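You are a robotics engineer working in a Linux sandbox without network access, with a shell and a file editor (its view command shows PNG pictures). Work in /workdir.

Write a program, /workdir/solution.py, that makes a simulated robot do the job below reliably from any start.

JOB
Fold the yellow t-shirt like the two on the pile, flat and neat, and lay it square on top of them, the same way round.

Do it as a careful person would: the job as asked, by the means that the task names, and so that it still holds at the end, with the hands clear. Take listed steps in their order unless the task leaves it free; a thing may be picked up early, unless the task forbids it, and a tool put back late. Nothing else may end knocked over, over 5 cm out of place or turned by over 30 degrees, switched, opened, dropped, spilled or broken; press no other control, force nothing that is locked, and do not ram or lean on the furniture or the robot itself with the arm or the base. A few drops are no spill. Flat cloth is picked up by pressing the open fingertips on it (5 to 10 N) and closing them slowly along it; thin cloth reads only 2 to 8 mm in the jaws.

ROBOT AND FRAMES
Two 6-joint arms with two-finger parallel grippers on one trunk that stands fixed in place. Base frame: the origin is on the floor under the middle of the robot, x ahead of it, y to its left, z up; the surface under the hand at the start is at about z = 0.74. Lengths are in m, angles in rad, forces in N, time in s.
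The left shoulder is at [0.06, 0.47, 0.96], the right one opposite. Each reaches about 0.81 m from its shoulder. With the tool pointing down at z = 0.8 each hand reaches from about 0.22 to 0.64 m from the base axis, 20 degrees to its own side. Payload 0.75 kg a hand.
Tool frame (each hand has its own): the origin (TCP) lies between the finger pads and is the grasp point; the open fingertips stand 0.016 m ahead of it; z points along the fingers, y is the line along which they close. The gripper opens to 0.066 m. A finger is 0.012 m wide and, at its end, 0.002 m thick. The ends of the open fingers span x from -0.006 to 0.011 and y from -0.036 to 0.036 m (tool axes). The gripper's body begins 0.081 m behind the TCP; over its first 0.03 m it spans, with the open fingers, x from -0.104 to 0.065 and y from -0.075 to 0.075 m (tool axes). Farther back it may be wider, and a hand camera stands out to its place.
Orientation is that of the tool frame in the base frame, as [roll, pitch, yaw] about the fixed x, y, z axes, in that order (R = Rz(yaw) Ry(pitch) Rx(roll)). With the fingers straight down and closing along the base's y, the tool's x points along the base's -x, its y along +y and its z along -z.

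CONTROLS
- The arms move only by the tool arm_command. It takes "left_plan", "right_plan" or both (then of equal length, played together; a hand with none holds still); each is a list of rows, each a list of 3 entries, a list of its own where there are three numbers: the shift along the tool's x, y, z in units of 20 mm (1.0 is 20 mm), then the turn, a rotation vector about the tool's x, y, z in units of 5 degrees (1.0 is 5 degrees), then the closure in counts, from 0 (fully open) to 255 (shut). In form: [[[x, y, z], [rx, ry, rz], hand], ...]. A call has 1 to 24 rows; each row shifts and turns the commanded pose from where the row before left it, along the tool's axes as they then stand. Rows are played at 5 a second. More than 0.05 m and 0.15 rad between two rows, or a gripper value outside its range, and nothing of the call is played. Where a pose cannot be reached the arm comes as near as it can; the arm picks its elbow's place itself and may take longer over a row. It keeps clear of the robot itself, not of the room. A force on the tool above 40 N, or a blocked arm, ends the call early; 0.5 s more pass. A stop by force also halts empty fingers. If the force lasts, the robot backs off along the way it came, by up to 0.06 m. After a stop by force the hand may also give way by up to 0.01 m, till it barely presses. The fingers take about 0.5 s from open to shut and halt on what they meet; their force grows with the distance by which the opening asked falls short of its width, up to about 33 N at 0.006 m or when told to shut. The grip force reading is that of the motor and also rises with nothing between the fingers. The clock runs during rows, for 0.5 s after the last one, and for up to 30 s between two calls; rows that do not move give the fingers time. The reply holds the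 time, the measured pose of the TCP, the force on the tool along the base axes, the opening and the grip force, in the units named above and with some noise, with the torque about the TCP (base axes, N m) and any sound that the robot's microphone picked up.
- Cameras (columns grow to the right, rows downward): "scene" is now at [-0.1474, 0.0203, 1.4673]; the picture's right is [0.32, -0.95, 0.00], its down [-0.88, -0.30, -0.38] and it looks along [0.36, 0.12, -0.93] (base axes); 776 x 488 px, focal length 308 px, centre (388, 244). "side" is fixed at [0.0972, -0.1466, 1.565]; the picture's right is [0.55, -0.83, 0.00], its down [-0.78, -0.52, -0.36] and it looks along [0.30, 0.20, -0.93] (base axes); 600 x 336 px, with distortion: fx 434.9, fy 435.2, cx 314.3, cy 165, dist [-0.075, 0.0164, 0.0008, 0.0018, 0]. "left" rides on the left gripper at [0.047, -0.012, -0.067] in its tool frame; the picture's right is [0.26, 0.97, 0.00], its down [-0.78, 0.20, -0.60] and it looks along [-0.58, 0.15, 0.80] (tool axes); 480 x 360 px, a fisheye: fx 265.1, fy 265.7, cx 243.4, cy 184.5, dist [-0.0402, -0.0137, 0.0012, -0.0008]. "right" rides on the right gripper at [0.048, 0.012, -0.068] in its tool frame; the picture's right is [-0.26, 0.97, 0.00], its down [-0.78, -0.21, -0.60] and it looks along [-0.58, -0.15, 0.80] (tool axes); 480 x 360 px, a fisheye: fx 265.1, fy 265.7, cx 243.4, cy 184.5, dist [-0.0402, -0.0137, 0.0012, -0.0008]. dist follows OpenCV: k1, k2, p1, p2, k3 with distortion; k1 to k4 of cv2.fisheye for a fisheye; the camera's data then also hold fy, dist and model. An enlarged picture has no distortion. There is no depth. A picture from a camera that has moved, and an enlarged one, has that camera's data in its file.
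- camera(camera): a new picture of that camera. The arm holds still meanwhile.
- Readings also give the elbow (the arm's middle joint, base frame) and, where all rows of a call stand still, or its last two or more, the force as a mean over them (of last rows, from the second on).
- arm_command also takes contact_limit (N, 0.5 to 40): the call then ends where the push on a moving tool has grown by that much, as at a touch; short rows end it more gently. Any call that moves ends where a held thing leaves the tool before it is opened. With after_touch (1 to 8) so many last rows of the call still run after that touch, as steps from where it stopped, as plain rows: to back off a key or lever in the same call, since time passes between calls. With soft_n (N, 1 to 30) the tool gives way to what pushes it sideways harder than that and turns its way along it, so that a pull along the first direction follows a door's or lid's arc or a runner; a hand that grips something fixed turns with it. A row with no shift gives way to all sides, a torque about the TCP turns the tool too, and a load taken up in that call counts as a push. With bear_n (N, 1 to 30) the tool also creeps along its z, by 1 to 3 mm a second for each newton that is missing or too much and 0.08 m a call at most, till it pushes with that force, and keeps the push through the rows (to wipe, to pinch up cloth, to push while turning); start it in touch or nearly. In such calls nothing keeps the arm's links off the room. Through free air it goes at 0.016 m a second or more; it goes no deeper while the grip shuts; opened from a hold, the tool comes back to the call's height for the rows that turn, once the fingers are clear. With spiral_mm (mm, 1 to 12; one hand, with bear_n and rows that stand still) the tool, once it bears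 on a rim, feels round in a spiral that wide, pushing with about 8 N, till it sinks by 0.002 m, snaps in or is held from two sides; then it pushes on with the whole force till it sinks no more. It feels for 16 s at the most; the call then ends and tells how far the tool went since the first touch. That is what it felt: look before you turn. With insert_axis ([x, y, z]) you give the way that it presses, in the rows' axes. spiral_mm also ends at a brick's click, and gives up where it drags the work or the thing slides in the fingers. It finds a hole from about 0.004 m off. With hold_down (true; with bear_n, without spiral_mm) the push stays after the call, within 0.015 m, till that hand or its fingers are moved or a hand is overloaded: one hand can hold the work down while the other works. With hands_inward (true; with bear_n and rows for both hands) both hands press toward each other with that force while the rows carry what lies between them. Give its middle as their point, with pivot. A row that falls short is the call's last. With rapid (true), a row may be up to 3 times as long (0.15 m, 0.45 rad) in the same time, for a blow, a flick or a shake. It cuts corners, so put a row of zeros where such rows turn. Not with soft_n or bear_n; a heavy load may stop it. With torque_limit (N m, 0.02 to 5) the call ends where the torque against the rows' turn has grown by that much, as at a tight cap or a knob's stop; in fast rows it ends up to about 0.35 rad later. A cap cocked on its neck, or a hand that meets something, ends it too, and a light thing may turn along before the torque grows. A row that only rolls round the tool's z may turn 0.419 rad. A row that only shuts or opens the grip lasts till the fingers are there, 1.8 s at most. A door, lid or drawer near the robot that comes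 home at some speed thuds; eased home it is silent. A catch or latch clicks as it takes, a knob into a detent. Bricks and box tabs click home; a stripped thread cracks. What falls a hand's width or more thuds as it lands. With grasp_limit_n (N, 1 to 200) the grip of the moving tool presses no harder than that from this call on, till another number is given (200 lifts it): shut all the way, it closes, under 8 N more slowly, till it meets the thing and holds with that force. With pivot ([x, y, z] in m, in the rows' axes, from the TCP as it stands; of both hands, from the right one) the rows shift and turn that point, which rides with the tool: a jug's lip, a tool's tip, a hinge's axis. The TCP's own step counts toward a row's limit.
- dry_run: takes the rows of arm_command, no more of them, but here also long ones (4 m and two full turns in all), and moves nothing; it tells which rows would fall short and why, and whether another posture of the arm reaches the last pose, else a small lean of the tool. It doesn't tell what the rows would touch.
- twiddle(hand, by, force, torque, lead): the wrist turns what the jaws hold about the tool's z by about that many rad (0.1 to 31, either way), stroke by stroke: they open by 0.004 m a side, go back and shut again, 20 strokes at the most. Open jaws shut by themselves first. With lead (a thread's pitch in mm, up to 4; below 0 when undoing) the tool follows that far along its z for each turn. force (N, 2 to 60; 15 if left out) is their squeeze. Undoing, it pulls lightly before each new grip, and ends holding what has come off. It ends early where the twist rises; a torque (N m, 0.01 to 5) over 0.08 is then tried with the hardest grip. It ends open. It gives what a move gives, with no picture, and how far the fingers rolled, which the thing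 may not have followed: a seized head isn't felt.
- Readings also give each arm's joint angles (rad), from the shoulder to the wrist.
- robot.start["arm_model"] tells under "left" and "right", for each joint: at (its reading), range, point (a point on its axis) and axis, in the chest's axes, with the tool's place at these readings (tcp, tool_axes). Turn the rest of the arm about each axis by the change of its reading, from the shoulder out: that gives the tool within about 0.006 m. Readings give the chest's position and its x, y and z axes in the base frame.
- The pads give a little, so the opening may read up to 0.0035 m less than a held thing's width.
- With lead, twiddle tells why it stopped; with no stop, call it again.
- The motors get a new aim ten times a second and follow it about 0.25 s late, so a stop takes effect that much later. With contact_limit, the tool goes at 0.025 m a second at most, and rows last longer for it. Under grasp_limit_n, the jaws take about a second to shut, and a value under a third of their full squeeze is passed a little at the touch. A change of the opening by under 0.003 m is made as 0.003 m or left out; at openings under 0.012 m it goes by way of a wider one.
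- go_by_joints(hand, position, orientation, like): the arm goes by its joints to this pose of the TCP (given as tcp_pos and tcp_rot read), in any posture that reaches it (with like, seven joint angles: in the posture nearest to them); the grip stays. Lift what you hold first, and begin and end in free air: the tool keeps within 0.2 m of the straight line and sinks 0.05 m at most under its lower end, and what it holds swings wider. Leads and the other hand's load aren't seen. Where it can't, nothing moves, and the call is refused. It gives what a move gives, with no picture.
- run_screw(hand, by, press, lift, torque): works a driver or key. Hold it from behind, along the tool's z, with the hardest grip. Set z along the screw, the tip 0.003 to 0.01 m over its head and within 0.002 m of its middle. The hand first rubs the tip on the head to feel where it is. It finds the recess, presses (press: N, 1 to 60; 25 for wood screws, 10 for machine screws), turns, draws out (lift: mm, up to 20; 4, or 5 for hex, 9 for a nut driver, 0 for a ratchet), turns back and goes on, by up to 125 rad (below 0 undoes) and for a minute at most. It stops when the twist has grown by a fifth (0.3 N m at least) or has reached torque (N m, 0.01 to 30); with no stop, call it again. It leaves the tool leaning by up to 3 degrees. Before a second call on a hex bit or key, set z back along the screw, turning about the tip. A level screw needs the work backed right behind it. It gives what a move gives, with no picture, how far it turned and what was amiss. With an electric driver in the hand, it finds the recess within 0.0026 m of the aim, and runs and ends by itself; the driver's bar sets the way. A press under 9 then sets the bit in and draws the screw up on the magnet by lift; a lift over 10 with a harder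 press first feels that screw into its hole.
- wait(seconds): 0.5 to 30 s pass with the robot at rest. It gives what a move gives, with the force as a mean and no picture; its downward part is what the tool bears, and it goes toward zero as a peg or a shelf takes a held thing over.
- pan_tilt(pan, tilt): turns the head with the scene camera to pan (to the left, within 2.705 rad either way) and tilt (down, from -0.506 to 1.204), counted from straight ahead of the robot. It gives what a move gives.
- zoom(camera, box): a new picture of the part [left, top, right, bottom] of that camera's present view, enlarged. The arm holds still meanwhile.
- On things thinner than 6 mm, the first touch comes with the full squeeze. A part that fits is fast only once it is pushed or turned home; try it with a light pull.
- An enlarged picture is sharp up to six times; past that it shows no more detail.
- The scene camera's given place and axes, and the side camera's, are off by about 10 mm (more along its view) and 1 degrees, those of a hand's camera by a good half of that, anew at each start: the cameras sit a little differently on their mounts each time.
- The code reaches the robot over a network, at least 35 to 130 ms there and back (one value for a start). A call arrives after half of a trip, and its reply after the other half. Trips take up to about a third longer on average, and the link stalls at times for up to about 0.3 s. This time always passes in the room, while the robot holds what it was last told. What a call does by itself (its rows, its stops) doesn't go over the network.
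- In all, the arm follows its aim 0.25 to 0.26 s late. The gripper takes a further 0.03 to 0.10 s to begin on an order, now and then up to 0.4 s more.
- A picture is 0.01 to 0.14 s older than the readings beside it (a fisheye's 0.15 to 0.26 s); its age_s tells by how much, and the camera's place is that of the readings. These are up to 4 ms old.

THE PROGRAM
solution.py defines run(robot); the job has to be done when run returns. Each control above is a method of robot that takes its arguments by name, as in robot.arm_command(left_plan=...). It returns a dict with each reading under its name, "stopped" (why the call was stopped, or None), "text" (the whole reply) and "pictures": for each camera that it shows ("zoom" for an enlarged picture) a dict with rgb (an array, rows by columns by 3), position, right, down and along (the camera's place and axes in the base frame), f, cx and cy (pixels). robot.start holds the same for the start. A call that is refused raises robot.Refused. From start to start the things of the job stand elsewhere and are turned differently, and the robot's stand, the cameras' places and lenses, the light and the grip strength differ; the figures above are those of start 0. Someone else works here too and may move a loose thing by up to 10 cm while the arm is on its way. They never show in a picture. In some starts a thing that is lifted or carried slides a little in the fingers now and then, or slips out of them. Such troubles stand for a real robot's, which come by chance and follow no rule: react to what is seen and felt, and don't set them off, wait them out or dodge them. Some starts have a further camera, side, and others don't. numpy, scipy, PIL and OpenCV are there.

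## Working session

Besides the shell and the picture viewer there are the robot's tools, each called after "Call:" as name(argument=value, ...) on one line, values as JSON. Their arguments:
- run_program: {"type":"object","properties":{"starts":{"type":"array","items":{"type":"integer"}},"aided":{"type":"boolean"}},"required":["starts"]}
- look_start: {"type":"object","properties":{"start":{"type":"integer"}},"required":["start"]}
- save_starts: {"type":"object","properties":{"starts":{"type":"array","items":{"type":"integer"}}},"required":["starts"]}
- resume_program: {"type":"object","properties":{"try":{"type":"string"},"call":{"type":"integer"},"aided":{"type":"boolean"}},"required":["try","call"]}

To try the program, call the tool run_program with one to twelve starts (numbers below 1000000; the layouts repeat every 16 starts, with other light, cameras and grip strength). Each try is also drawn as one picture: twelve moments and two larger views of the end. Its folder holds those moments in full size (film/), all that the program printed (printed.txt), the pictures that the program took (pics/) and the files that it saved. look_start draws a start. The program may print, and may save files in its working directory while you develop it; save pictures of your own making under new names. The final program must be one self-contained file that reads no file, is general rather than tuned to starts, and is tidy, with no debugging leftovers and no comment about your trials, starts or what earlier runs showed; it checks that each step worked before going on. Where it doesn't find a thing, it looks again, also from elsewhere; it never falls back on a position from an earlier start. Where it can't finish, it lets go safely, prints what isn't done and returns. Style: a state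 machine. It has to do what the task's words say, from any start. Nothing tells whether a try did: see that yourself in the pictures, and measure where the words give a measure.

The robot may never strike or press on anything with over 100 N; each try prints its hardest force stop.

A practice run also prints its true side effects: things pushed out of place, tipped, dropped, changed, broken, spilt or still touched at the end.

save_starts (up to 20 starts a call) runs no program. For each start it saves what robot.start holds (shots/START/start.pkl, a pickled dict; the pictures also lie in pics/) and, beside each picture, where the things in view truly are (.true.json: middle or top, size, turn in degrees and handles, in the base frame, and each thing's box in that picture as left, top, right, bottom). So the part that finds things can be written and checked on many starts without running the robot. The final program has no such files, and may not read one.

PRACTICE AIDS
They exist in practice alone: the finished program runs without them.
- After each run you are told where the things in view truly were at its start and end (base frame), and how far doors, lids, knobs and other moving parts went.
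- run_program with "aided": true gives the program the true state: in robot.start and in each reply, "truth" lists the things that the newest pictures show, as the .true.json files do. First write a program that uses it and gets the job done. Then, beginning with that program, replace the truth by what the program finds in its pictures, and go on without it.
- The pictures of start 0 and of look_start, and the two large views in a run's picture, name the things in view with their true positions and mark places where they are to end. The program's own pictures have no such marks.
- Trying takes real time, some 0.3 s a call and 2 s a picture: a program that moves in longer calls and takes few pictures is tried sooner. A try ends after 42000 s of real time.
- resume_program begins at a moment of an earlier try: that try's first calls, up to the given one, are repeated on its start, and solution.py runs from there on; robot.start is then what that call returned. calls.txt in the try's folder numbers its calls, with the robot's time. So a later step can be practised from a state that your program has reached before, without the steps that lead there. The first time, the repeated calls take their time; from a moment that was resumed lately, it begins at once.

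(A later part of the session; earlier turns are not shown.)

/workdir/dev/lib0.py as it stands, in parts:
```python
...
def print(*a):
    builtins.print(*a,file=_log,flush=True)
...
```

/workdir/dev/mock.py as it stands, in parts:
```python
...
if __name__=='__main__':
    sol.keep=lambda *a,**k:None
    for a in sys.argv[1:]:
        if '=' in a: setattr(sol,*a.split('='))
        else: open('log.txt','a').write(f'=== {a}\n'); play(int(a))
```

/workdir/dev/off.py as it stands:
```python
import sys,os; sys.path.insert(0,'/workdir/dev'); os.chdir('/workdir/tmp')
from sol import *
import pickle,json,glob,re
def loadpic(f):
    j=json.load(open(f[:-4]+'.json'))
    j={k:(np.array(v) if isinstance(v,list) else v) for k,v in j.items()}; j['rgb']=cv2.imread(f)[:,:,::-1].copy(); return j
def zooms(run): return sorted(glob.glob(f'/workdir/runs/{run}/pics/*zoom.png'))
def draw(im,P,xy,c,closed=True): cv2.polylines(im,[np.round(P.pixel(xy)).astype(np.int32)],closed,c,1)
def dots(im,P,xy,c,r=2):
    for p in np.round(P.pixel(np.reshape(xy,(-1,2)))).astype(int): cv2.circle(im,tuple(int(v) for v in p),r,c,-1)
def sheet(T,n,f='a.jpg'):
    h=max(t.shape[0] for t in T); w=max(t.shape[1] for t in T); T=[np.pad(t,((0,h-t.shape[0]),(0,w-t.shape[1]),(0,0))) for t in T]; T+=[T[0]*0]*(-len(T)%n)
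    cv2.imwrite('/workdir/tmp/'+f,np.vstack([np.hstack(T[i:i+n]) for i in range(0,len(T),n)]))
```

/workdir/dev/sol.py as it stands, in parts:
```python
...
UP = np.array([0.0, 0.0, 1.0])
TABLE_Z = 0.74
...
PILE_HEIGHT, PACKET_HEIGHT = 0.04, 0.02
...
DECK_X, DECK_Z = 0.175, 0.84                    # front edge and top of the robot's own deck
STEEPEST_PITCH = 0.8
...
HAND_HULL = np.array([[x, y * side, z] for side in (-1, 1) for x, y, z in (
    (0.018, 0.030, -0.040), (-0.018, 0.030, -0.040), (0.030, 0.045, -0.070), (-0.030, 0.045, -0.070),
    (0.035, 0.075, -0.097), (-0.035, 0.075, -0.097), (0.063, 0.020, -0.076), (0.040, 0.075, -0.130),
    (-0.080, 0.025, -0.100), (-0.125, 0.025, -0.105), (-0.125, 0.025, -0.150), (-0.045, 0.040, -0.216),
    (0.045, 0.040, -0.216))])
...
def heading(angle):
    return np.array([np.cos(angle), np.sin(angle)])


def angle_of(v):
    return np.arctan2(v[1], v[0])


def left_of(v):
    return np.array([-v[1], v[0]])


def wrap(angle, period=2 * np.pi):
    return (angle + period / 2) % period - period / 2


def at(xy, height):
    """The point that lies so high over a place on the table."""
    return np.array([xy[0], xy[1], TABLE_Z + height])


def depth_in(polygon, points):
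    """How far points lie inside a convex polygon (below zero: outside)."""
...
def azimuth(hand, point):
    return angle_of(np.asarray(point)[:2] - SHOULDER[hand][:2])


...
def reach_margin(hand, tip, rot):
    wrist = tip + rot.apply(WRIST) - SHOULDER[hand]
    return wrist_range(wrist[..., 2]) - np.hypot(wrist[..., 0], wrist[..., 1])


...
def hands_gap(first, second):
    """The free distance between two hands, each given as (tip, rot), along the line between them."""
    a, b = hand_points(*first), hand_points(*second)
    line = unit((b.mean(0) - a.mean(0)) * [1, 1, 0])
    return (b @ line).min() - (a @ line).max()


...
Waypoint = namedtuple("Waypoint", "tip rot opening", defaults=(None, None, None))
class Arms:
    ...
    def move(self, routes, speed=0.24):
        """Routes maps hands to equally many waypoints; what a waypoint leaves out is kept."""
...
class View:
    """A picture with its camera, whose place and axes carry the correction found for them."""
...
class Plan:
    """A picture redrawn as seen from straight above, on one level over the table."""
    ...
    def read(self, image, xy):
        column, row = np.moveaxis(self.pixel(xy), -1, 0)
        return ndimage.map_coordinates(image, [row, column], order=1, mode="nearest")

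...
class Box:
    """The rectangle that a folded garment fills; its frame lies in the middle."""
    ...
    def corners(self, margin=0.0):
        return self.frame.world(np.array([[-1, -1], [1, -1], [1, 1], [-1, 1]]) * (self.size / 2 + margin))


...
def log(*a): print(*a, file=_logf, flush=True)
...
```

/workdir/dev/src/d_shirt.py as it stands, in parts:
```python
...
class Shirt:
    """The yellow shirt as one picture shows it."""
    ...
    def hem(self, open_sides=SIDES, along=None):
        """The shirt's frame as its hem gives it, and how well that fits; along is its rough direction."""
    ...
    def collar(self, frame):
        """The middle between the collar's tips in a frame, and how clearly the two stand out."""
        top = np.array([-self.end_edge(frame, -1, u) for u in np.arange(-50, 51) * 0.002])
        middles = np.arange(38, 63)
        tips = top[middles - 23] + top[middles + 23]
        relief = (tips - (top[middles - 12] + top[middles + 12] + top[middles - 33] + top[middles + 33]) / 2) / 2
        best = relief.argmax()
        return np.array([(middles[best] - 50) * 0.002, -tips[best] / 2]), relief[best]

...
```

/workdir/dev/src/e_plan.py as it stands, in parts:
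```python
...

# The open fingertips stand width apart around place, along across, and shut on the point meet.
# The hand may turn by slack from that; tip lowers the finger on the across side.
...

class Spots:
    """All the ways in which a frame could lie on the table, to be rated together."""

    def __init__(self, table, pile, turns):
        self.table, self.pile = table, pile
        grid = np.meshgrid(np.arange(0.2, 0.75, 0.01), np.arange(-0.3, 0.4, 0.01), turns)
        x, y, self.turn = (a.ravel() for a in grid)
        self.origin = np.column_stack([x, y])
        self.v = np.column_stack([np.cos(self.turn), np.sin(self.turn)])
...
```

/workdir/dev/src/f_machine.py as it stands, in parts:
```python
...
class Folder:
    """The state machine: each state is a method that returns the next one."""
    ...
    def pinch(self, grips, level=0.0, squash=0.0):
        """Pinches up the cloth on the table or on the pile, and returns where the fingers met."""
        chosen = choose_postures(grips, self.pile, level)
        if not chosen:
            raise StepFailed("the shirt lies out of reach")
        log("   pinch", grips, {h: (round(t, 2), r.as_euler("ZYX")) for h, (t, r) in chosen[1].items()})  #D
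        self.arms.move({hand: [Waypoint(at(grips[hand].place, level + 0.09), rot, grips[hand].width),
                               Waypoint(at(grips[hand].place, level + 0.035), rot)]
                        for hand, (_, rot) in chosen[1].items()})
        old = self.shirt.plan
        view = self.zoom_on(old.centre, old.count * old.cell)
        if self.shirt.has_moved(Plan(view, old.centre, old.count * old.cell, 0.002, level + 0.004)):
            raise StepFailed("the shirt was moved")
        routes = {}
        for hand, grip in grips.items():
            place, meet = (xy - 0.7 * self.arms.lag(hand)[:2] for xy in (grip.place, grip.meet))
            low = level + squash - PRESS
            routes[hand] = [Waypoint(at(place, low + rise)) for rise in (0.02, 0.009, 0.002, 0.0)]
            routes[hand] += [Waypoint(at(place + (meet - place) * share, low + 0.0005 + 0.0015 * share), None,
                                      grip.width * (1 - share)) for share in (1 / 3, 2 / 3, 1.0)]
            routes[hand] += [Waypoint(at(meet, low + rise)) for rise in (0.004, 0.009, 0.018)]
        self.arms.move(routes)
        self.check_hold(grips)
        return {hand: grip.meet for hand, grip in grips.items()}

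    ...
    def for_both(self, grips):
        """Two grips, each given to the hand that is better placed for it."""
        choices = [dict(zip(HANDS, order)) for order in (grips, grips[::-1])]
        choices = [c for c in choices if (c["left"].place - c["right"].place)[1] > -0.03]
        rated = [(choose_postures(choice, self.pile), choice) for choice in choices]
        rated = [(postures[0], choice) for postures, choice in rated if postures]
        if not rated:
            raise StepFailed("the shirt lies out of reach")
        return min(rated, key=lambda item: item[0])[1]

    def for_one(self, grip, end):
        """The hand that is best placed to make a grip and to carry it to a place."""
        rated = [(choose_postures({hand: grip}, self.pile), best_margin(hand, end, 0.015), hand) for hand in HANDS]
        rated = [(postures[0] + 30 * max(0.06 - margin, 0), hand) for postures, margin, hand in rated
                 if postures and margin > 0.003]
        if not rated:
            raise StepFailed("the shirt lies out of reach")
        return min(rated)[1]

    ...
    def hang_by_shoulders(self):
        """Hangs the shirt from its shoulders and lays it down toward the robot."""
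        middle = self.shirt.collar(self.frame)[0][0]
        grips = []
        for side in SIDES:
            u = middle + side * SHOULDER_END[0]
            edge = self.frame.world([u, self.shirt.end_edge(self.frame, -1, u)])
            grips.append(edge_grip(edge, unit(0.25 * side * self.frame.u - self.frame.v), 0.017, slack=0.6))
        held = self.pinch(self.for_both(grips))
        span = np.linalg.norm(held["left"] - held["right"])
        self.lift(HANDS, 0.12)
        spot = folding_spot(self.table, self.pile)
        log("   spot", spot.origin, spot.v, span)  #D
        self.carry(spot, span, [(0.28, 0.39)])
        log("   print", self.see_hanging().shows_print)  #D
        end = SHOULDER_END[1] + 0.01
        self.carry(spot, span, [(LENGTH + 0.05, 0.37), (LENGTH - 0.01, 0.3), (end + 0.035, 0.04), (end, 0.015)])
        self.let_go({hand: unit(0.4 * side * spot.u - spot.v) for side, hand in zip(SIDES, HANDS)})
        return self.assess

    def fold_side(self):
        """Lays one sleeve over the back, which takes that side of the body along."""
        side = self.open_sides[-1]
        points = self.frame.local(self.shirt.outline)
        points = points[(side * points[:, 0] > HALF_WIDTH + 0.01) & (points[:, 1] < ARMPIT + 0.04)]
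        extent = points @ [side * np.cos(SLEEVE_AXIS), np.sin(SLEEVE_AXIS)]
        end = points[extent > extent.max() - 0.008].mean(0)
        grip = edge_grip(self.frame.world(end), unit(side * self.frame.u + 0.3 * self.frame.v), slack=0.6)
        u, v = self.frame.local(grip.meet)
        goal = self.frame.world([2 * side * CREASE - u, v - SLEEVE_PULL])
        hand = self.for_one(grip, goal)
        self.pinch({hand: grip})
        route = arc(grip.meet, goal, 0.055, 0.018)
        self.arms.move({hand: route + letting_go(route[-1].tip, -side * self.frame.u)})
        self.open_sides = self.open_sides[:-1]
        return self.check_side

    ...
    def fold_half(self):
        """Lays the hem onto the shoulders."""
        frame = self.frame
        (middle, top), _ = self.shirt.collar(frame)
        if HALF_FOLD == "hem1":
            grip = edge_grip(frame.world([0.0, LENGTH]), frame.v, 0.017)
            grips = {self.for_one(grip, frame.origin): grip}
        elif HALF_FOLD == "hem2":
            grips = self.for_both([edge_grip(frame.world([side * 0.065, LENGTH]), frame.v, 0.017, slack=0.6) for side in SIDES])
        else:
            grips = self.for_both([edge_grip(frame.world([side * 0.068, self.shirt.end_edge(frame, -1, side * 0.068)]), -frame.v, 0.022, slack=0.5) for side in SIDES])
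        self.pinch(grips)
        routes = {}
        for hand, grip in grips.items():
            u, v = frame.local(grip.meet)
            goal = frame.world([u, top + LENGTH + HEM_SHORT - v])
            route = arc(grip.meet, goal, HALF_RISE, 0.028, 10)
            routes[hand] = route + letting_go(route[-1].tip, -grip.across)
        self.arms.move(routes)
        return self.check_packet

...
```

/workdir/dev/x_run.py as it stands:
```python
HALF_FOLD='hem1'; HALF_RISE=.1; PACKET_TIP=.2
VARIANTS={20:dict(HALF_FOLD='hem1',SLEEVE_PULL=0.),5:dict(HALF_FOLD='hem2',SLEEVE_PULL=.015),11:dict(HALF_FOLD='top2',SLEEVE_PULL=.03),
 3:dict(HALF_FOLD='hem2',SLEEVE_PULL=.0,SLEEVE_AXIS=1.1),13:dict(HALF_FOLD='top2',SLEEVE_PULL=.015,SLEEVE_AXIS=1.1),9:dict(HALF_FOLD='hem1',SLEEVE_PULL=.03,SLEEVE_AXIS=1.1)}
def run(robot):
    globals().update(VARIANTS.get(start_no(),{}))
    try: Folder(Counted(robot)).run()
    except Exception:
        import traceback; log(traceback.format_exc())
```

```bash
cd /workdir; python3 - <<'E'
s=open('dev/src/e_plan.py').read()
a=s.index('# The open fingertips stand'); b=s.index('class Spots')
s=s[:a]+'''# The fingers come down width apart along across, with their middle lead beyond the point meet on
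# which they shut. The hand may turn by slack from that; roll lowers the finger on the across side.
Grip = namedtuple("Grip", "meet across width lead slack roll")
Posture = namedtuple("Posture", "cost place rot")


def edge_grip(edge, out, depth=0.018, width=0.032, slack=0.9, roll=0.0):
    """One finger stays on the cloth while the other sweeps the edge up against it."""
    return Grip(edge - out * depth, out, width, width / 2, slack, roll)


def end_grip(end, out):
    """The fingers come down on both sides of something that sticks out."""
    return Grip(end - out * 0.016, left_of(out), 0.044, 0.0, 0.9, 0.0)


def postures_for(hand, grip, pile, level):
    """The postures in which a hand can make a grip, best first."""
    turn, flip, pitch = (a.ravel() for a in np.meshgrid(
        np.linspace(-grip.slack, grip.slack, 9), [-1, 1], np.arange(0.1, STEEPEST_PITCH + 0.01, 0.1)))
    across = angle_of(grip.across) + turn
    yaw = across + flip * np.pi / 2
    rot = Rotation.from_euler("ZYX", np.column_stack([yaw, np.pi - pitch, -flip * grip.roll]))
    place = grip.meet + grip.lead * heading(across).T
    tip = np.column_stack([place, np.full(len(place), TABLE_Z + level)])
    margin = np.minimum(reach_margin(hand, tip, rot), reach_margin(hand, at(grip.meet, level), rot))
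    fingers = [[0, side * grip.width / 2, z] for side in SIDES for z in (0, -0.02)]
    hull = tip[:, None] + np.vstack([HAND_HULL, fingers]) @ rot.as_matrix().transpose(0, 2, 1)
    in_pile = np.minimum(depth_in(pile.corners(0.012), hull), TABLE_Z + PILE_HEIGHT + 0.008 - hull[..., 2])
    in_deck = np.minimum(DECK_X + 0.01 - hull[..., 0], DECK_Z + 0.01 - hull[..., 2]).max(1)
    away = np.abs(wrap(yaw - azimuth(hand, grip.meet)))
    cost = (turn / grip.slack) ** 2 + 2 * (pitch - 0.3) ** 2 + 0.3 * away + 40 * np.maximum(0.02 - margin, 0)
    if level < PILE_HEIGHT:
        cost += 150 * np.maximum(in_pile.max(1), 0)
    usable = np.flatnonzero((margin > 0.002) & (in_deck < 0) & (away < 1.6))
    return [Posture(cost[i], place[i], rot[int(i)]) for i in usable[np.argsort(cost[usable])]]


def cost_of(postures):
    return sum(posture.cost for posture in postures)


def choose_postures(grips, pile, level=0.0):
    """The best postures for grips by one hand or by both; none where they cannot be made."""
    options = [postures_for(hand, grip, pile, level) for hand, grip in grips.items()]
    for choice in sorted(itertools.product(*options), key=cost_of):
        if len(choice) == 1 or hands_gap(*[(at(p.place, level), p.rot) for p in choice]) > 0.012:
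            return dict(zip(grips, choice))
    return {}


'''+s[b:]
open('dev/src/e_plan.py','w').write(s)

s=open('dev/src/f_machine.py').read()
s=s.replace('''        log("   pinch", grips, {h: (round(t, 2), r.as_euler("ZYX")) for h, (t, r) in chosen[1].items()})  #D
        self.arms.move({hand: [Waypoint(at(grips[hand].place, level + 0.09), rot, grips[hand].width),
                               Waypoint(at(grips[hand].place, level + 0.035), rot)]
                        for hand, (_, rot) in chosen[1].items()})''','''        log("   pinch", *[f"{h} meet {grips[h].meet} place {p.place} cost {p.cost:.2f} fingers {p.rot.apply(UP)} y {p.rot.apply([0, 1, 0])}" for h, p in chosen.items()])  #D
        self.arms.move({hand: [Waypoint(at(place, level + 0.09), rot, grips[hand].width),
                               Waypoint(at(place, level + 0.035), rot)] for hand, (_, place, rot) in chosen.items()})''')
s=s.replace("for xy in (grip.place, grip.meet))","for xy in (chosen[hand].place, grip.meet))")
s=s.replace('''(c["left"].place - c["right"].place)[1]''','''(c["left"].meet - c["right"].meet)[1]''')
s=s.replace("[(postures[0], choice) for postures, choice in rated if postures]","[(cost_of(postures.values()), choice) for postures, choice in rated if postures]")
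s=s.replace("[(postures[0] + 30","[(postures[hand].cost + 30")
s=s.replace("0.017, slack=0.6))","0.017))").replace("0.3 * self.frame.v), slack=0.6)","0.3 * self.frame.v))").replace("0.017, slack=0.6) for","0.017) for").replace("0.022, slack=0.5)","0.022)")
open('dev/src/f_machine.py','w').write(s)

s=open('dev/src/d_shirt.py').read()
s=s.replace('''        relief = (tips - (top[middles - 12] + top[middles + 12] + top[middles - 33] + top[middles + 33]) / 2) / 2
''','''        drops = [np.minimum(top[middles + 23 * side] - top[middles + step * side], 0.012)
                 for side in SIDES for step in (13, 31)]
        relief = np.mean(drops, 0) * (tips > -1)
''')
open('dev/src/d_shirt.py','w').write(s)
s=open('dev/mock.py').read()
s=s.replace("    sol.keep=lambda *a,**k:None\n","    sol.keep=lambda *a,**k:None\n    Folder.see_hanging=lambda m:type('S',(),{'shows_print':True})\n")
open('dev/mock.py','w').write(s)
E
python3 dev/build.py lib dev/x_run.py; rm -f tmp/log.txt; python3 dev/mock.py 5 HALF_FOLD=hem2 3 HALF_FOLD=top2 11 13 HALF_FOLD=hem1 0 1 2 7 8 14 15 2>&1 | tail -20; grep -E "===|FAILED" tmp/log.txt; cat > tmp/t5.py <<'E'
import sys; sys.path.insert(0,'/workdir/dev')
from off import *
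L=[(r,1) for r in('006_start52','006_start68','006_start84','006_start20')]+[('006_start52',3),('006_start20',3),('009_start20',-1),('006_start4',2)]
for r,i in L:
    S=Shirt(Plan(View(loadpic(zooms(r)[i])),[.43,.06],.29,.00125)); f,sc=S.hem()
    if r[:3]=='009': f=Box(S.outline,[1,0]).frame
    print(r,i,round(sc,2),S.collar(f),S.shows_print)
E
python3 tmp/t5.py
```

```text
5 t=101 reach 0.0001 gap 0.039 survey assess open_heap assess hang_by_shoulders assess fold_side check_side fold_side check_side fold_half check_packet lay_on_pile check_pile
3 t=101 reach 0.0005 gap 0.024 survey assess open_heap assess hang_by_shoulders assess fold_side check_side fold_side check_side fold_half check_packet lay_on_pile check_pile
11 t=101 reach 0.0001 gap 0.015 survey assess open_heap assess hang_by_shoulders assess fold_side check_side fold_side check_side fold_half check_packet lay_on_pile check_pile
13 t=102 reach 0.0000 gap 0.010 survey assess open_heap assess hang_by_shoulders assess fold_side check_side fold_side check_side fold_half check_packet lay_on_pile check_pile
0 t=101 reach 0.0004 gap 0.015 survey assess open_heap assess hang_by_shoulders assess fold_side check_side fold_side check_side fold_half check_packet lay_on_pile check_pile
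1 t=71 reach 0.0000 gap 0.026 survey assess open_heap assess hang_by_shoulders assess fold_side check_side fold_side check_side fold_half recover assess open_heap
2 t=74 reach 0.0001 gap 0.086 survey assess open_heap assess hang_by_shoulders assess fold_side check_side fold_side check_side fold_half recover assess open_heap
7 t=72 reach 0.0005 gap 0.021 survey assess open_heap assess hang_by_shoulders assess fold_side check_side fold_side check_side fold_half recover assess open_heap
8 t=95 reach 0.0001 gap 0.029 survey assess open_heap assess hang_by_shoulders assess fold_side check_side fold_side check_side fold_half recover assess open_heap
14 t=102 reach 0.0001 gap 0.020 survey assess open_heap assess hang_by_shoulders assess fold_side check_side fold_side check_side fold_half check_packet lay_on_pile check_pile
15 t=105 reach 0.0001 gap 0.014 survey assess open_heap assess hang_by_shoulders assess fold_side check_side fold_side check_side fold_half check_packet lay_on_pile check_pile
=== 5
=== 3
=== 11
=== 13
=== 0
=== 1
   FAILED the shirt lies out of reach
   FAILED the shirt lies out of reach
=== 2
   FAILED the shirt lies out of reach
   FAILED the shirt lies out of reach
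=== 7
   FAILED the shirt lies out of reach
   FAILED the shirt lies out of reach
=== 8
   FAILED the shirt lies out of reach
=== 14
=== 15
006_start52 1 0.95 (array([0.018, 0.065]), np.float64(0.009345950901934415)) True
006_start68 1 0.93 (array([0.012, 0.039]), np.float64(0.009074042573889813)) True
006_start84 1 0.93 (array([0.022, 0.054]), np.float64(0.00943920436400239)) True
006_start20 1 0.9 (array([-0.012,  0.113]), np.float64(0.005984337454212943)) False
006_start52 3 0.79 (array([-0.018,  0.011]), np.float64(0.004483636681167193)) False
006_start20 3 0.98 (array([ 0.   , -0.015]), np.float64(0.009412916154706592)) False
009_start20 -1 0.74 (array([ 0.012, -0.206]), np.float64(0.009512992201144405)) False
006_start4 2 0.84 (array([-0.022,  0.176]), np.float64(0.004373341999332911)) False
```

```bash
cd /workdir; ls; ls dev dev/src; wc -l dev/src/*
```

```text
dev
pics
runs
shots
solution.py
start0
tmp
dev:
__pycache__
build.py
last.sh
lib0.py
mock.py
off.py
sol.py
src
stack.py
x_cal.py
x_run.py

dev/src:
a_base.py
b_camera.py
c_scene.py
d_shirt.py
e_plan.py
f_machine.py
z_debug.py
  238 dev/src/a_base.py
   97 dev/src/b_camera.py
  110 dev/src/c_scene.py
  107 dev/src/d_shirt.py
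  117 dev/src/e_plan.py
  335 dev/src/f_machine.py
   51 dev/src/z_debug.py
 1055 total
```

```bash
cd /workdir; cat dev/src/f_machine.py
```

```text
# ---------------------------------------------------------------- the job

PARKED = {"left": Waypoint(at([0.24, 0.5], 0.27), tool_rotation(-0.7, 0.3)),
          "right": Waypoint(at([0.24, -0.5], 0.27), tool_rotation(0.7, 0.3))}
PRESS = 0.005
SLEEVE_SPAN = 0.39
SLEEVE_PULL = 0.015
SLEEVE_AXIS = 0.6
HEM_SHORT = 0.015


def arc(start, end, rise, last, count=7):
    """Waypoints on half an ellipse from one place on the table to so high over another."""
    angles = np.linspace(0, np.pi, count + 1)[1:]
    shares = (1 - np.cos(angles)) / 2
    return [Waypoint(at(start + (end - start) * share, rise * np.sin(angle) + 0.008 + (last - 0.008) * share))
            for share, angle in zip(shares, angles)]


def letting_go(tip, way, sweep=0.025):
    """Waypoints that open the fingers a little, stroke the pinched edge flat along way, and rise."""
    return [Waypoint(tip + np.r_[way * sweep * share, rise], None, 0.022)
            for share, rise in ((0.15, 0.0), (0.45, 0.0), (0.8, 0.0), (1.0, 0.01), (1.0, 0.04), (1.0, 0.08))]


class Folder:
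    """The state machine: each state is a method that returns the next one."""

    def __init__(self, robot):
        self.robot = robot
        self.arms = Arms(robot)
        self.correction = np.zeros(6)
        self.overview = self.table = self.pile = self.shirt = self.frame = None
        self.open_sides = SIDES

    # ------------------------------------------------------------ looking

    def zoom(self, corners):
        """An enlarged picture that holds these points."""
        view = View(self.overview, self.correction)
        pixels = view.pixel(corners)
        limit = np.array(view.rgb.shape[1::-1]) - 1
        box = np.r_[np.clip(pixels.min(0), 0, limit - 20), np.clip(pixels.max(0), 20, limit)]
        picture = self.robot.zoom(camera="scene", box=[int(edge) for edge in box])["pictures"]["zoom"]
        return View(picture, self.correction)

    def zoom_on(self, centre, half, height=0.0):
        return self.zoom([at(centre + half * np.array([i, j]), height) for i in (-1, 1) for j in (-1, 1)])

    def zoom_on_table(self):
        return self.zoom([at([x, y], 0.0) for x, y in ((0.35, 0.66), (0.35, -0.66), (0.12, 0.0), (1.0, 0.0))])

    def park(self, hands=HANDS, opening=0.032):
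        routes = {}
        for hand in hands:
            tip = self.arms.aim[hand].tip
            routes[hand] = [Waypoint(at(tip, max(tip[2] - TABLE_Z, 0.1))), PARKED[hand]._replace(opening=opening)]
        self.arms.move(routes)

    def see_pile(self, wide):
        rough = find_pile(wide, [0.5, 0.0], 0.65, 0.003)
        pile = rough and find_pile(self.zoom_on(rough.frame.origin, 0.16, 0.03), rough.frame.origin, 0.17, 0.00125)
        if not pile:
            raise StepFailed("the pile is not in view")
        self.pile = pile

    def look(self, height=0.004):
        """Takes the hands out of the way and finds the shirt anew."""
        self.park()
        wide = self.zoom_on_table()
        outline = Shirt(Plan(wide, [0.5, 0.0], 0.65, 0.004, height)).outline
        centre, half = (outline.min(0) + outline.max(0)) / 2, np.ptp(outline, axis=0).max() / 2 + 0.05
        self.shirt = Shirt(Plan(self.zoom_on(centre, half - 0.02, height), centre, half, 0.00125, height))
        show(self)  #D
        return wide

    # ------------------------------------------------------------ handling

    def pinch(self, grips, level=0.0, squash=0.0):
        """Pinches up the cloth on the table or on the pile, and returns where the fingers met."""
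        chosen = choose_postures(grips, self.pile, level)
        if not chosen:
            raise StepFailed("the shirt lies out of reach")
        log("   pinch", *[f"{h} meet {grips[h].meet} place {p.place} cost {p.cost:.2f} fingers {p.rot.apply(UP)} y {p.rot.apply([0, 1, 0])}" for h, p in chosen.items()])  #D
        self.arms.move({hand: [Waypoint(at(place, level + 0.09), rot, grips[hand].width),
                               Waypoint(at(place, level + 0.035), rot)] for hand, (_, place, rot) in chosen.items()})
        old = self.shirt.plan
        view = self.zoom_on(old.centre, old.count * old.cell)
        if self.shirt.has_moved(Plan(view, old.centre, old.count * old.cell, 0.002, level + 0.004)):
            raise StepFailed("the shirt was moved")
        routes = {}
        for hand, grip in grips.items():
            place, meet = (xy - 0.7 * self.arms.lag(hand)[:2] for xy in (chosen[hand].place, grip.meet))
            low = level + squash - PRESS
            routes[hand] = [Waypoint(at(place, low + rise)) for rise in (0.02, 0.009, 0.002, 0.0)]
            routes[hand] += [Waypoint(at(place + (meet - place) * share, low + 0.0005 + 0.0015 * share), None,
                                      grip.width * (1 - share)) for share in (1 / 3, 2 / 3, 1.0)]
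            routes[hand] += [Waypoint(at(meet, low + rise)) for rise in (0.004, 0.009, 0.018)]
        self.arms.move(routes)
        self.check_hold(grips)
        return {hand: grip.meet for hand, grip in grips.items()}

    def check_hold(self, hands):
        for hand in hands:
            if self.arms.measured(hand).opening < 0.0006:
                raise StepFailed(f"the {hand} hand holds no cloth")

    def carry(self, frame, span, path, speed=0.24):
        """Both hands, span apart across a frame's axis, go through (v, height) along it."""
        self.arms.move({hand: [Waypoint(at(frame.world([side * span / 2, v]), height),
                                        tool_rotation(angle_of(frame.v) - side * 1.4, 0.55)) for v, height in path]
                        for side, hand in zip(SIDES, HANDS)}, speed)
        self.check_hold(HANDS)

    def lift(self, hands, height):
        self.arms.move({hand: [Waypoint(at(self.arms.aim[hand].tip, height))] for hand in hands})

    def let_go(self, ways):
        self.arms.move({hand: letting_go(self.arms.aim[hand].tip, way) for hand, way in ways.items()})

    def for_both(self, grips):
        """Two grips, each given to the hand that is better placed for it."""
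        choices = [dict(zip(HANDS, order)) for order in (grips, grips[::-1])]
        choices = [c for c in choices if (c["left"].meet - c["right"].meet)[1] > -0.03]
        rated = [(choose_postures(choice, self.pile), choice) for choice in choices]
        rated = [(cost_of(postures.values()), choice) for postures, choice in rated if postures]
        if not rated:
            raise StepFailed("the shirt lies out of reach")
        return min(rated, key=lambda item: item[0])[1]

    def for_one(self, grip, end):
        """The hand that is best placed to make a grip and to carry it to a place."""
        rated = [(choose_postures({hand: grip}, self.pile), best_margin(hand, end, 0.015), hand) for hand in HANDS]
        rated = [(postures[hand].cost + 30 * max(0.06 - margin, 0), hand) for postures, margin, hand in rated
                 if postures and margin > 0.003]
        if not rated:
            raise StepFailed("the shirt lies out of reach")
        return min(rated)[1]

    def see_hanging(self):
        """The shirt as it hangs, drawn on the level of the hands."""
        tips = np.array([self.arms.measured(hand).tip for hand in HANDS])
        middle, across = tips.mean(0), unit(tips[0] - tips[1]) * 0.3
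        view = self.zoom([middle + across, middle - across, middle + 0.08 * UP, middle - 0.42 * UP])
        keep(view.rgb, "hang"); self.hangs = getattr(self, "hangs", []) + [(view.picture, tips)]  #D
        return Shirt(Plan(view, middle[:2] - [0.08, 0.0], 0.32, 0.002, middle[2] - TABLE_Z))

    # ------------------------------------------------------------ states

    def survey(self):
        """Finds the table, then sets the camera right by the fingertips, seen against bare table."""
        self.robot.pan_tilt(pan=0.0, tilt=HEAD_TILT)
        self.park(opening=0.0)
        self.overview = self.robot.camera(camera="scene")["pictures"]["scene"]
        wide = self.zoom_on_table()
        table = find_table(Plan(wide, [0.5, 0.0], 0.65, 0.004, 0.0))
        if table is None:
            raise StepFailed("the table is not in view")
        sightings = []
        for x, half in ((0.52, 0.11), (0.38, 0.13)):
            places = [[x + dx, y] for dx in np.arange(0, 0.11, 0.02) for y in (0.03, -0.02, -0.07)]
            ends = at([0, 0], 0.12) + np.pad(np.array(places)[:, None] + [[0, half], [0, -half]], [(0, 0), (0, 0), (0, 1)])
            clear = np.minimum(depth_in(table, wide.place(wide.pixel(ends), 0.0)).min(1), 0.06)
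            self.arms.move({hand: [Waypoint(tip, tool_rotation(-side * 1.25, 0.6))]
                            for hand, side, tip in zip(HANDS, SIDES, ends[clear.argmax()])})
            view = self.zoom_on(ends[clear.argmax()].mean(0)[:2], half + 0.08, 0.12)
            for hand in HANDS:
                pixel = find_fingertip(view, self.arms.measured(hand))
                if pixel is not None:
                    sightings.append((hand, self.arms.measured(hand).tip, view.picture, pixel))
        correction, offsets, worst = solve_camera(sightings)
        log("   camera", len(sightings), correction, offsets, worst)  #D
        if len(sightings) < 3 or worst > 0.008:
            raise StepFailed("the fingertips were not seen clearly")
        self.correction = correction
        self.arms.shift_readings(offsets)
        self.table = View(wide.picture, correction).place(wide.pixel([at(corner, 0.0) for corner in table]), 0.0)
        return self.assess

    def assess(self):
        """Chooses the next step by how the shirt lies."""
        self.see_pile(self.look())
        self.frame, score = self.shirt.hem()
        self.open_sides = SIDES
        (middle, top), relief = self.shirt.collar(self.frame)
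        body = [self.shirt.side_edge(self.frame, side, ARMPIT + 0.04, LENGTH - 0.02) for side in SIDES]
        sleeves = [self.shirt.side_edge(self.frame, side, 0.06, ARMPIT).max() for side in SIDES]
        log(f"   hem {score:.2f} collar {middle:.3f} {top:.3f} {relief:.4f} body", np.abs(np.array(body) - HALF_WIDTH).max(1), "sleeves", np.array(sleeves), self.shirt.area, self.shirt.shows_print)  #D
        if score < 0.75 or top > 0.17 or relief < 0.004:
            return self.open_heap
        flat = top < 0.015 and abs(middle) < 0.015 and np.abs(np.array(body) - HALF_WIDTH).max() < 0.02
        if flat and min(sleeves) > 0.16 and not self.shirt.shows_print:
            return self.fold_side
        return self.hang_by_shoulders

    def open_heap(self):
        """Hangs the shirt from its two far ends and lays it down away from the robot."""
        held = self.pinch(self.for_both([end_grip(*end) for end in self.shirt.far_ends()]))
        self.lift(HANDS, 0.16)
        spot = opening_spot(self.table, self.pile, SLEEVE_SPAN)
        log("   spot", spot.origin, spot.v)  #D
        for span in (0.27, 0.33, SLEEVE_SPAN):
            self.carry(spot, span, [(-0.15, 0.34)])
            self.see_hanging()
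        self.carry(spot, span, [(-0.3, 0.31), (-0.23, 0.25), (0.02, 0.09), (0.0, 0.02)])
        self.let_go({"left": spot.u, "right": -spot.u})
        return self.assess

    def hang_by_shoulders(self):
        """Hangs the shirt from its shoulders and lays it down toward the robot."""
        middle = self.shirt.collar(self.frame)[0][0]
        grips = []
        for side in SIDES:
            u = middle + side * SHOULDER_END[0]
            edge = self.frame.world([u, self.shirt.end_edge(self.frame, -1, u)])
            grips.append(edge_grip(edge, unit(0.25 * side * self.frame.u - self.frame.v), 0.017))
        held = self.pinch(self.for_both(grips))
        span = np.linalg.norm(held["left"] - held["right"])
        self.lift(HANDS, 0.12)
        spot = folding_spot(self.table, self.pile)
        log("   spot", spot.origin, spot.v, span)  #D
        self.carry(spot, span, [(0.28, 0.39)])
        log("   print", self.see_hanging().shows_print)  #D
        end = SHOULDER_END[1] + 0.01
        self.carry(spot, span, [(LENGTH + 0.05, 0.37), (LENGTH - 0.01, 0.3), (end + 0.035, 0.04), (end, 0.015)])
        self.let_go({hand: unit(0.4 * side * spot.u - spot.v) for side, hand in zip(SIDES, HANDS)})
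        return self.assess

    def fold_side(self):
        """Lays one sleeve over the back, which takes that side of the body along."""
        side = self.open_sides[-1]
        points = self.frame.local(self.shirt.outline)
        points = points[(side * points[:, 0] > HALF_WIDTH + 0.01) & (points[:, 1] < ARMPIT + 0.04)]
        extent = points @ [side * np.cos(SLEEVE_AXIS), np.sin(SLEEVE_AXIS)]
        end = points[extent > extent.max() - 0.008].mean(0)
        grip = edge_grip(self.frame.world(end), unit(side * self.frame.u + 0.3 * self.frame.v))
        u, v = self.frame.local(grip.meet)
        goal = self.frame.world([2 * side * CREASE - u, v - SLEEVE_PULL])
        hand = self.for_one(grip, goal)
        self.pinch({hand: grip})
        route = arc(grip.meet, goal, 0.055, 0.018)
        self.arms.move({hand: route + letting_go(route[-1].tip, -side * self.frame.u)})
        self.open_sides = self.open_sides[:-1]
        return self.check_side

    def check_side(self):
        self.look()
        if self.open_sides:
            self.frame = self.shirt.hem(self.open_sides, self.frame.v).frame
        else:
            box = Box(self.shirt.outline, self.frame.v)
            self.frame = Frame(box.frame.world([0, self.shirt.end_edge(box.frame, 1, 0.0) - LENGTH]), box.frame.v)
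        for side in SIDES: log("   edge", side, (1000 * self.shirt.side_edge(self.frame, side, 0.04, 0.37)[::3]).round())  #D
        log("   collar", self.shirt.collar(self.frame))  #D
        return self.fold_side if self.open_sides else self.fold_half

    def fold_half(self):
        """Lays the hem onto the shoulders."""
        frame = self.frame
        (middle, top), _ = self.shirt.collar(frame)
        if HALF_FOLD == "hem1":
            grip = edge_grip(frame.world([0.0, LENGTH]), frame.v, 0.017)
            grips = {self.for_one(grip, frame.origin): grip}
        elif HALF_FOLD == "hem2":
            grips = self.for_both([edge_grip(frame.world([side * 0.065, LENGTH]), frame.v, 0.017) for side in SIDES])
        else:
            grips = self.for_both([edge_grip(frame.world([side * 0.068, self.shirt.end_edge(frame, -1, side * 0.068)]), -frame.v, 0.022) for side in SIDES])
        self.pinch(grips)
        routes = {}
        for hand, grip in grips.items():
            u, v = frame.local(grip.meet)
            goal = frame.world([u, top + LENGTH + HEM_SHORT - v])
            route = arc(grip.meet, goal, HALF_RISE, 0.028, 10)
            routes[hand] = route + letting_go(route[-1].tip, -grip.across)
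        self.arms.move(routes)
        return self.check_packet

    def check_packet(self):
        self.see_pile(self.look(PACKET_HEIGHT / 2))
        box = Box(true_outline(self.shirt.plan, self.shirt.outline, PACKET_HEIGHT), self.frame.v * (1 if HALF_FOLD != "top2" else -1))
        self.frame, self.packet = box.frame, box
        log("   packet", box.size, box.frame.local(box.outline).min(0), box.frame.local(box.outline).max(0), "pile", self.pile.size)  #D
        return self.lay_on_pile

    def lay_on_pile(self):
        """Hangs the packet from the middle of its fold and lays it on the pile, collar first."""
        edge = self.frame.world([0.0, self.packet.frame.local(self.packet.outline)[:, 1].max()])
        grip = edge_grip(edge, self.frame.v, 0.024, 0.042, 0.2, PACKET_TIP)
        self.pinch({"right": grip}, squash=0.003)
        pile, length = self.pile.frame, self.packet.size[1]
        start = self.frame.local(grip.meet)[1]
        lifting = [Waypoint(at(self.frame.world([0.0, start - back]), height)) for back, height in ((0.01, 0.06), (0.07, 0.16), (0.09, 0.27))]
        self.arms.move({"right": lifting})
        keep(self.zoom_on(self.frame.origin, 0.25, 0.15).rgb, "packet")  #D
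        rot = tool_rotation(angle_of(-pile.v) + np.pi / 2, 0.3)
        end = length / 2 - 0.018
        path = [(-length / 2 - 0.02, length + 0.02), (-length / 2 + 0.01, length - 0.025), (end - 0.035, 0.05), (end, 0.018)]
        route = [Waypoint(at(pile.world([0.0, v]), PILE_HEIGHT + height), rot) for v, height in path]
        self.arms.move({"right": [route[0]._replace(tip=route[0].tip + 0.02 * UP)]})
        keep(self.zoom_on(pile.origin, 0.25, 0.15).rgb, "over")  #D
        self.check_hold(["right"])
        self.arms.move({"right": route}, 0.15)
        self.let_go({"right": pile.v})
        return self.check_pile

    def check_pile(self):
        self.look(PILE_HEIGHT + PACKET_HEIGHT / 2)
        box = Box(true_outline(self.shirt.plan, self.shirt.outline, PACKET_HEIGHT), self.pile.frame.v)
        points = self.pile.frame.local(box.outline)
        log("   result size", box.size, "off", self.pile.frame.local(box.frame.origin), "turn", np.degrees(wrap(angle_of(box.frame.v) - angle_of(self.pile.frame.v))), points.min(0), points.max(0), "pile", self.pile.size)  #D
        return None

    def recover(self):
        """Puts down what a hand still holds, and lets go."""
        holding = [hand for hand in HANDS if self.arms.aim[hand].opening < 0.003]
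        if holding:
            self.arms.move({hand: [Waypoint(at(self.arms.aim[hand].tip, 0.04)), Waypoint(None, None, 0.032)] for hand in holding})
        return self.assess if self.table is not None else self.survey

    def run(self, state=None):
        state, failures = state or self.survey, 0
        for _ in range(14):
            try:
                checkpoint(self, state)  #D
                state = state()
            except StepFailed as failure:
                log("   FAILED", failure)  #D
                failures += 1
                state = self.recover if failures < 3 else None
            if state is None:
                return


def run(robot):
    Folder(robot).run()
```

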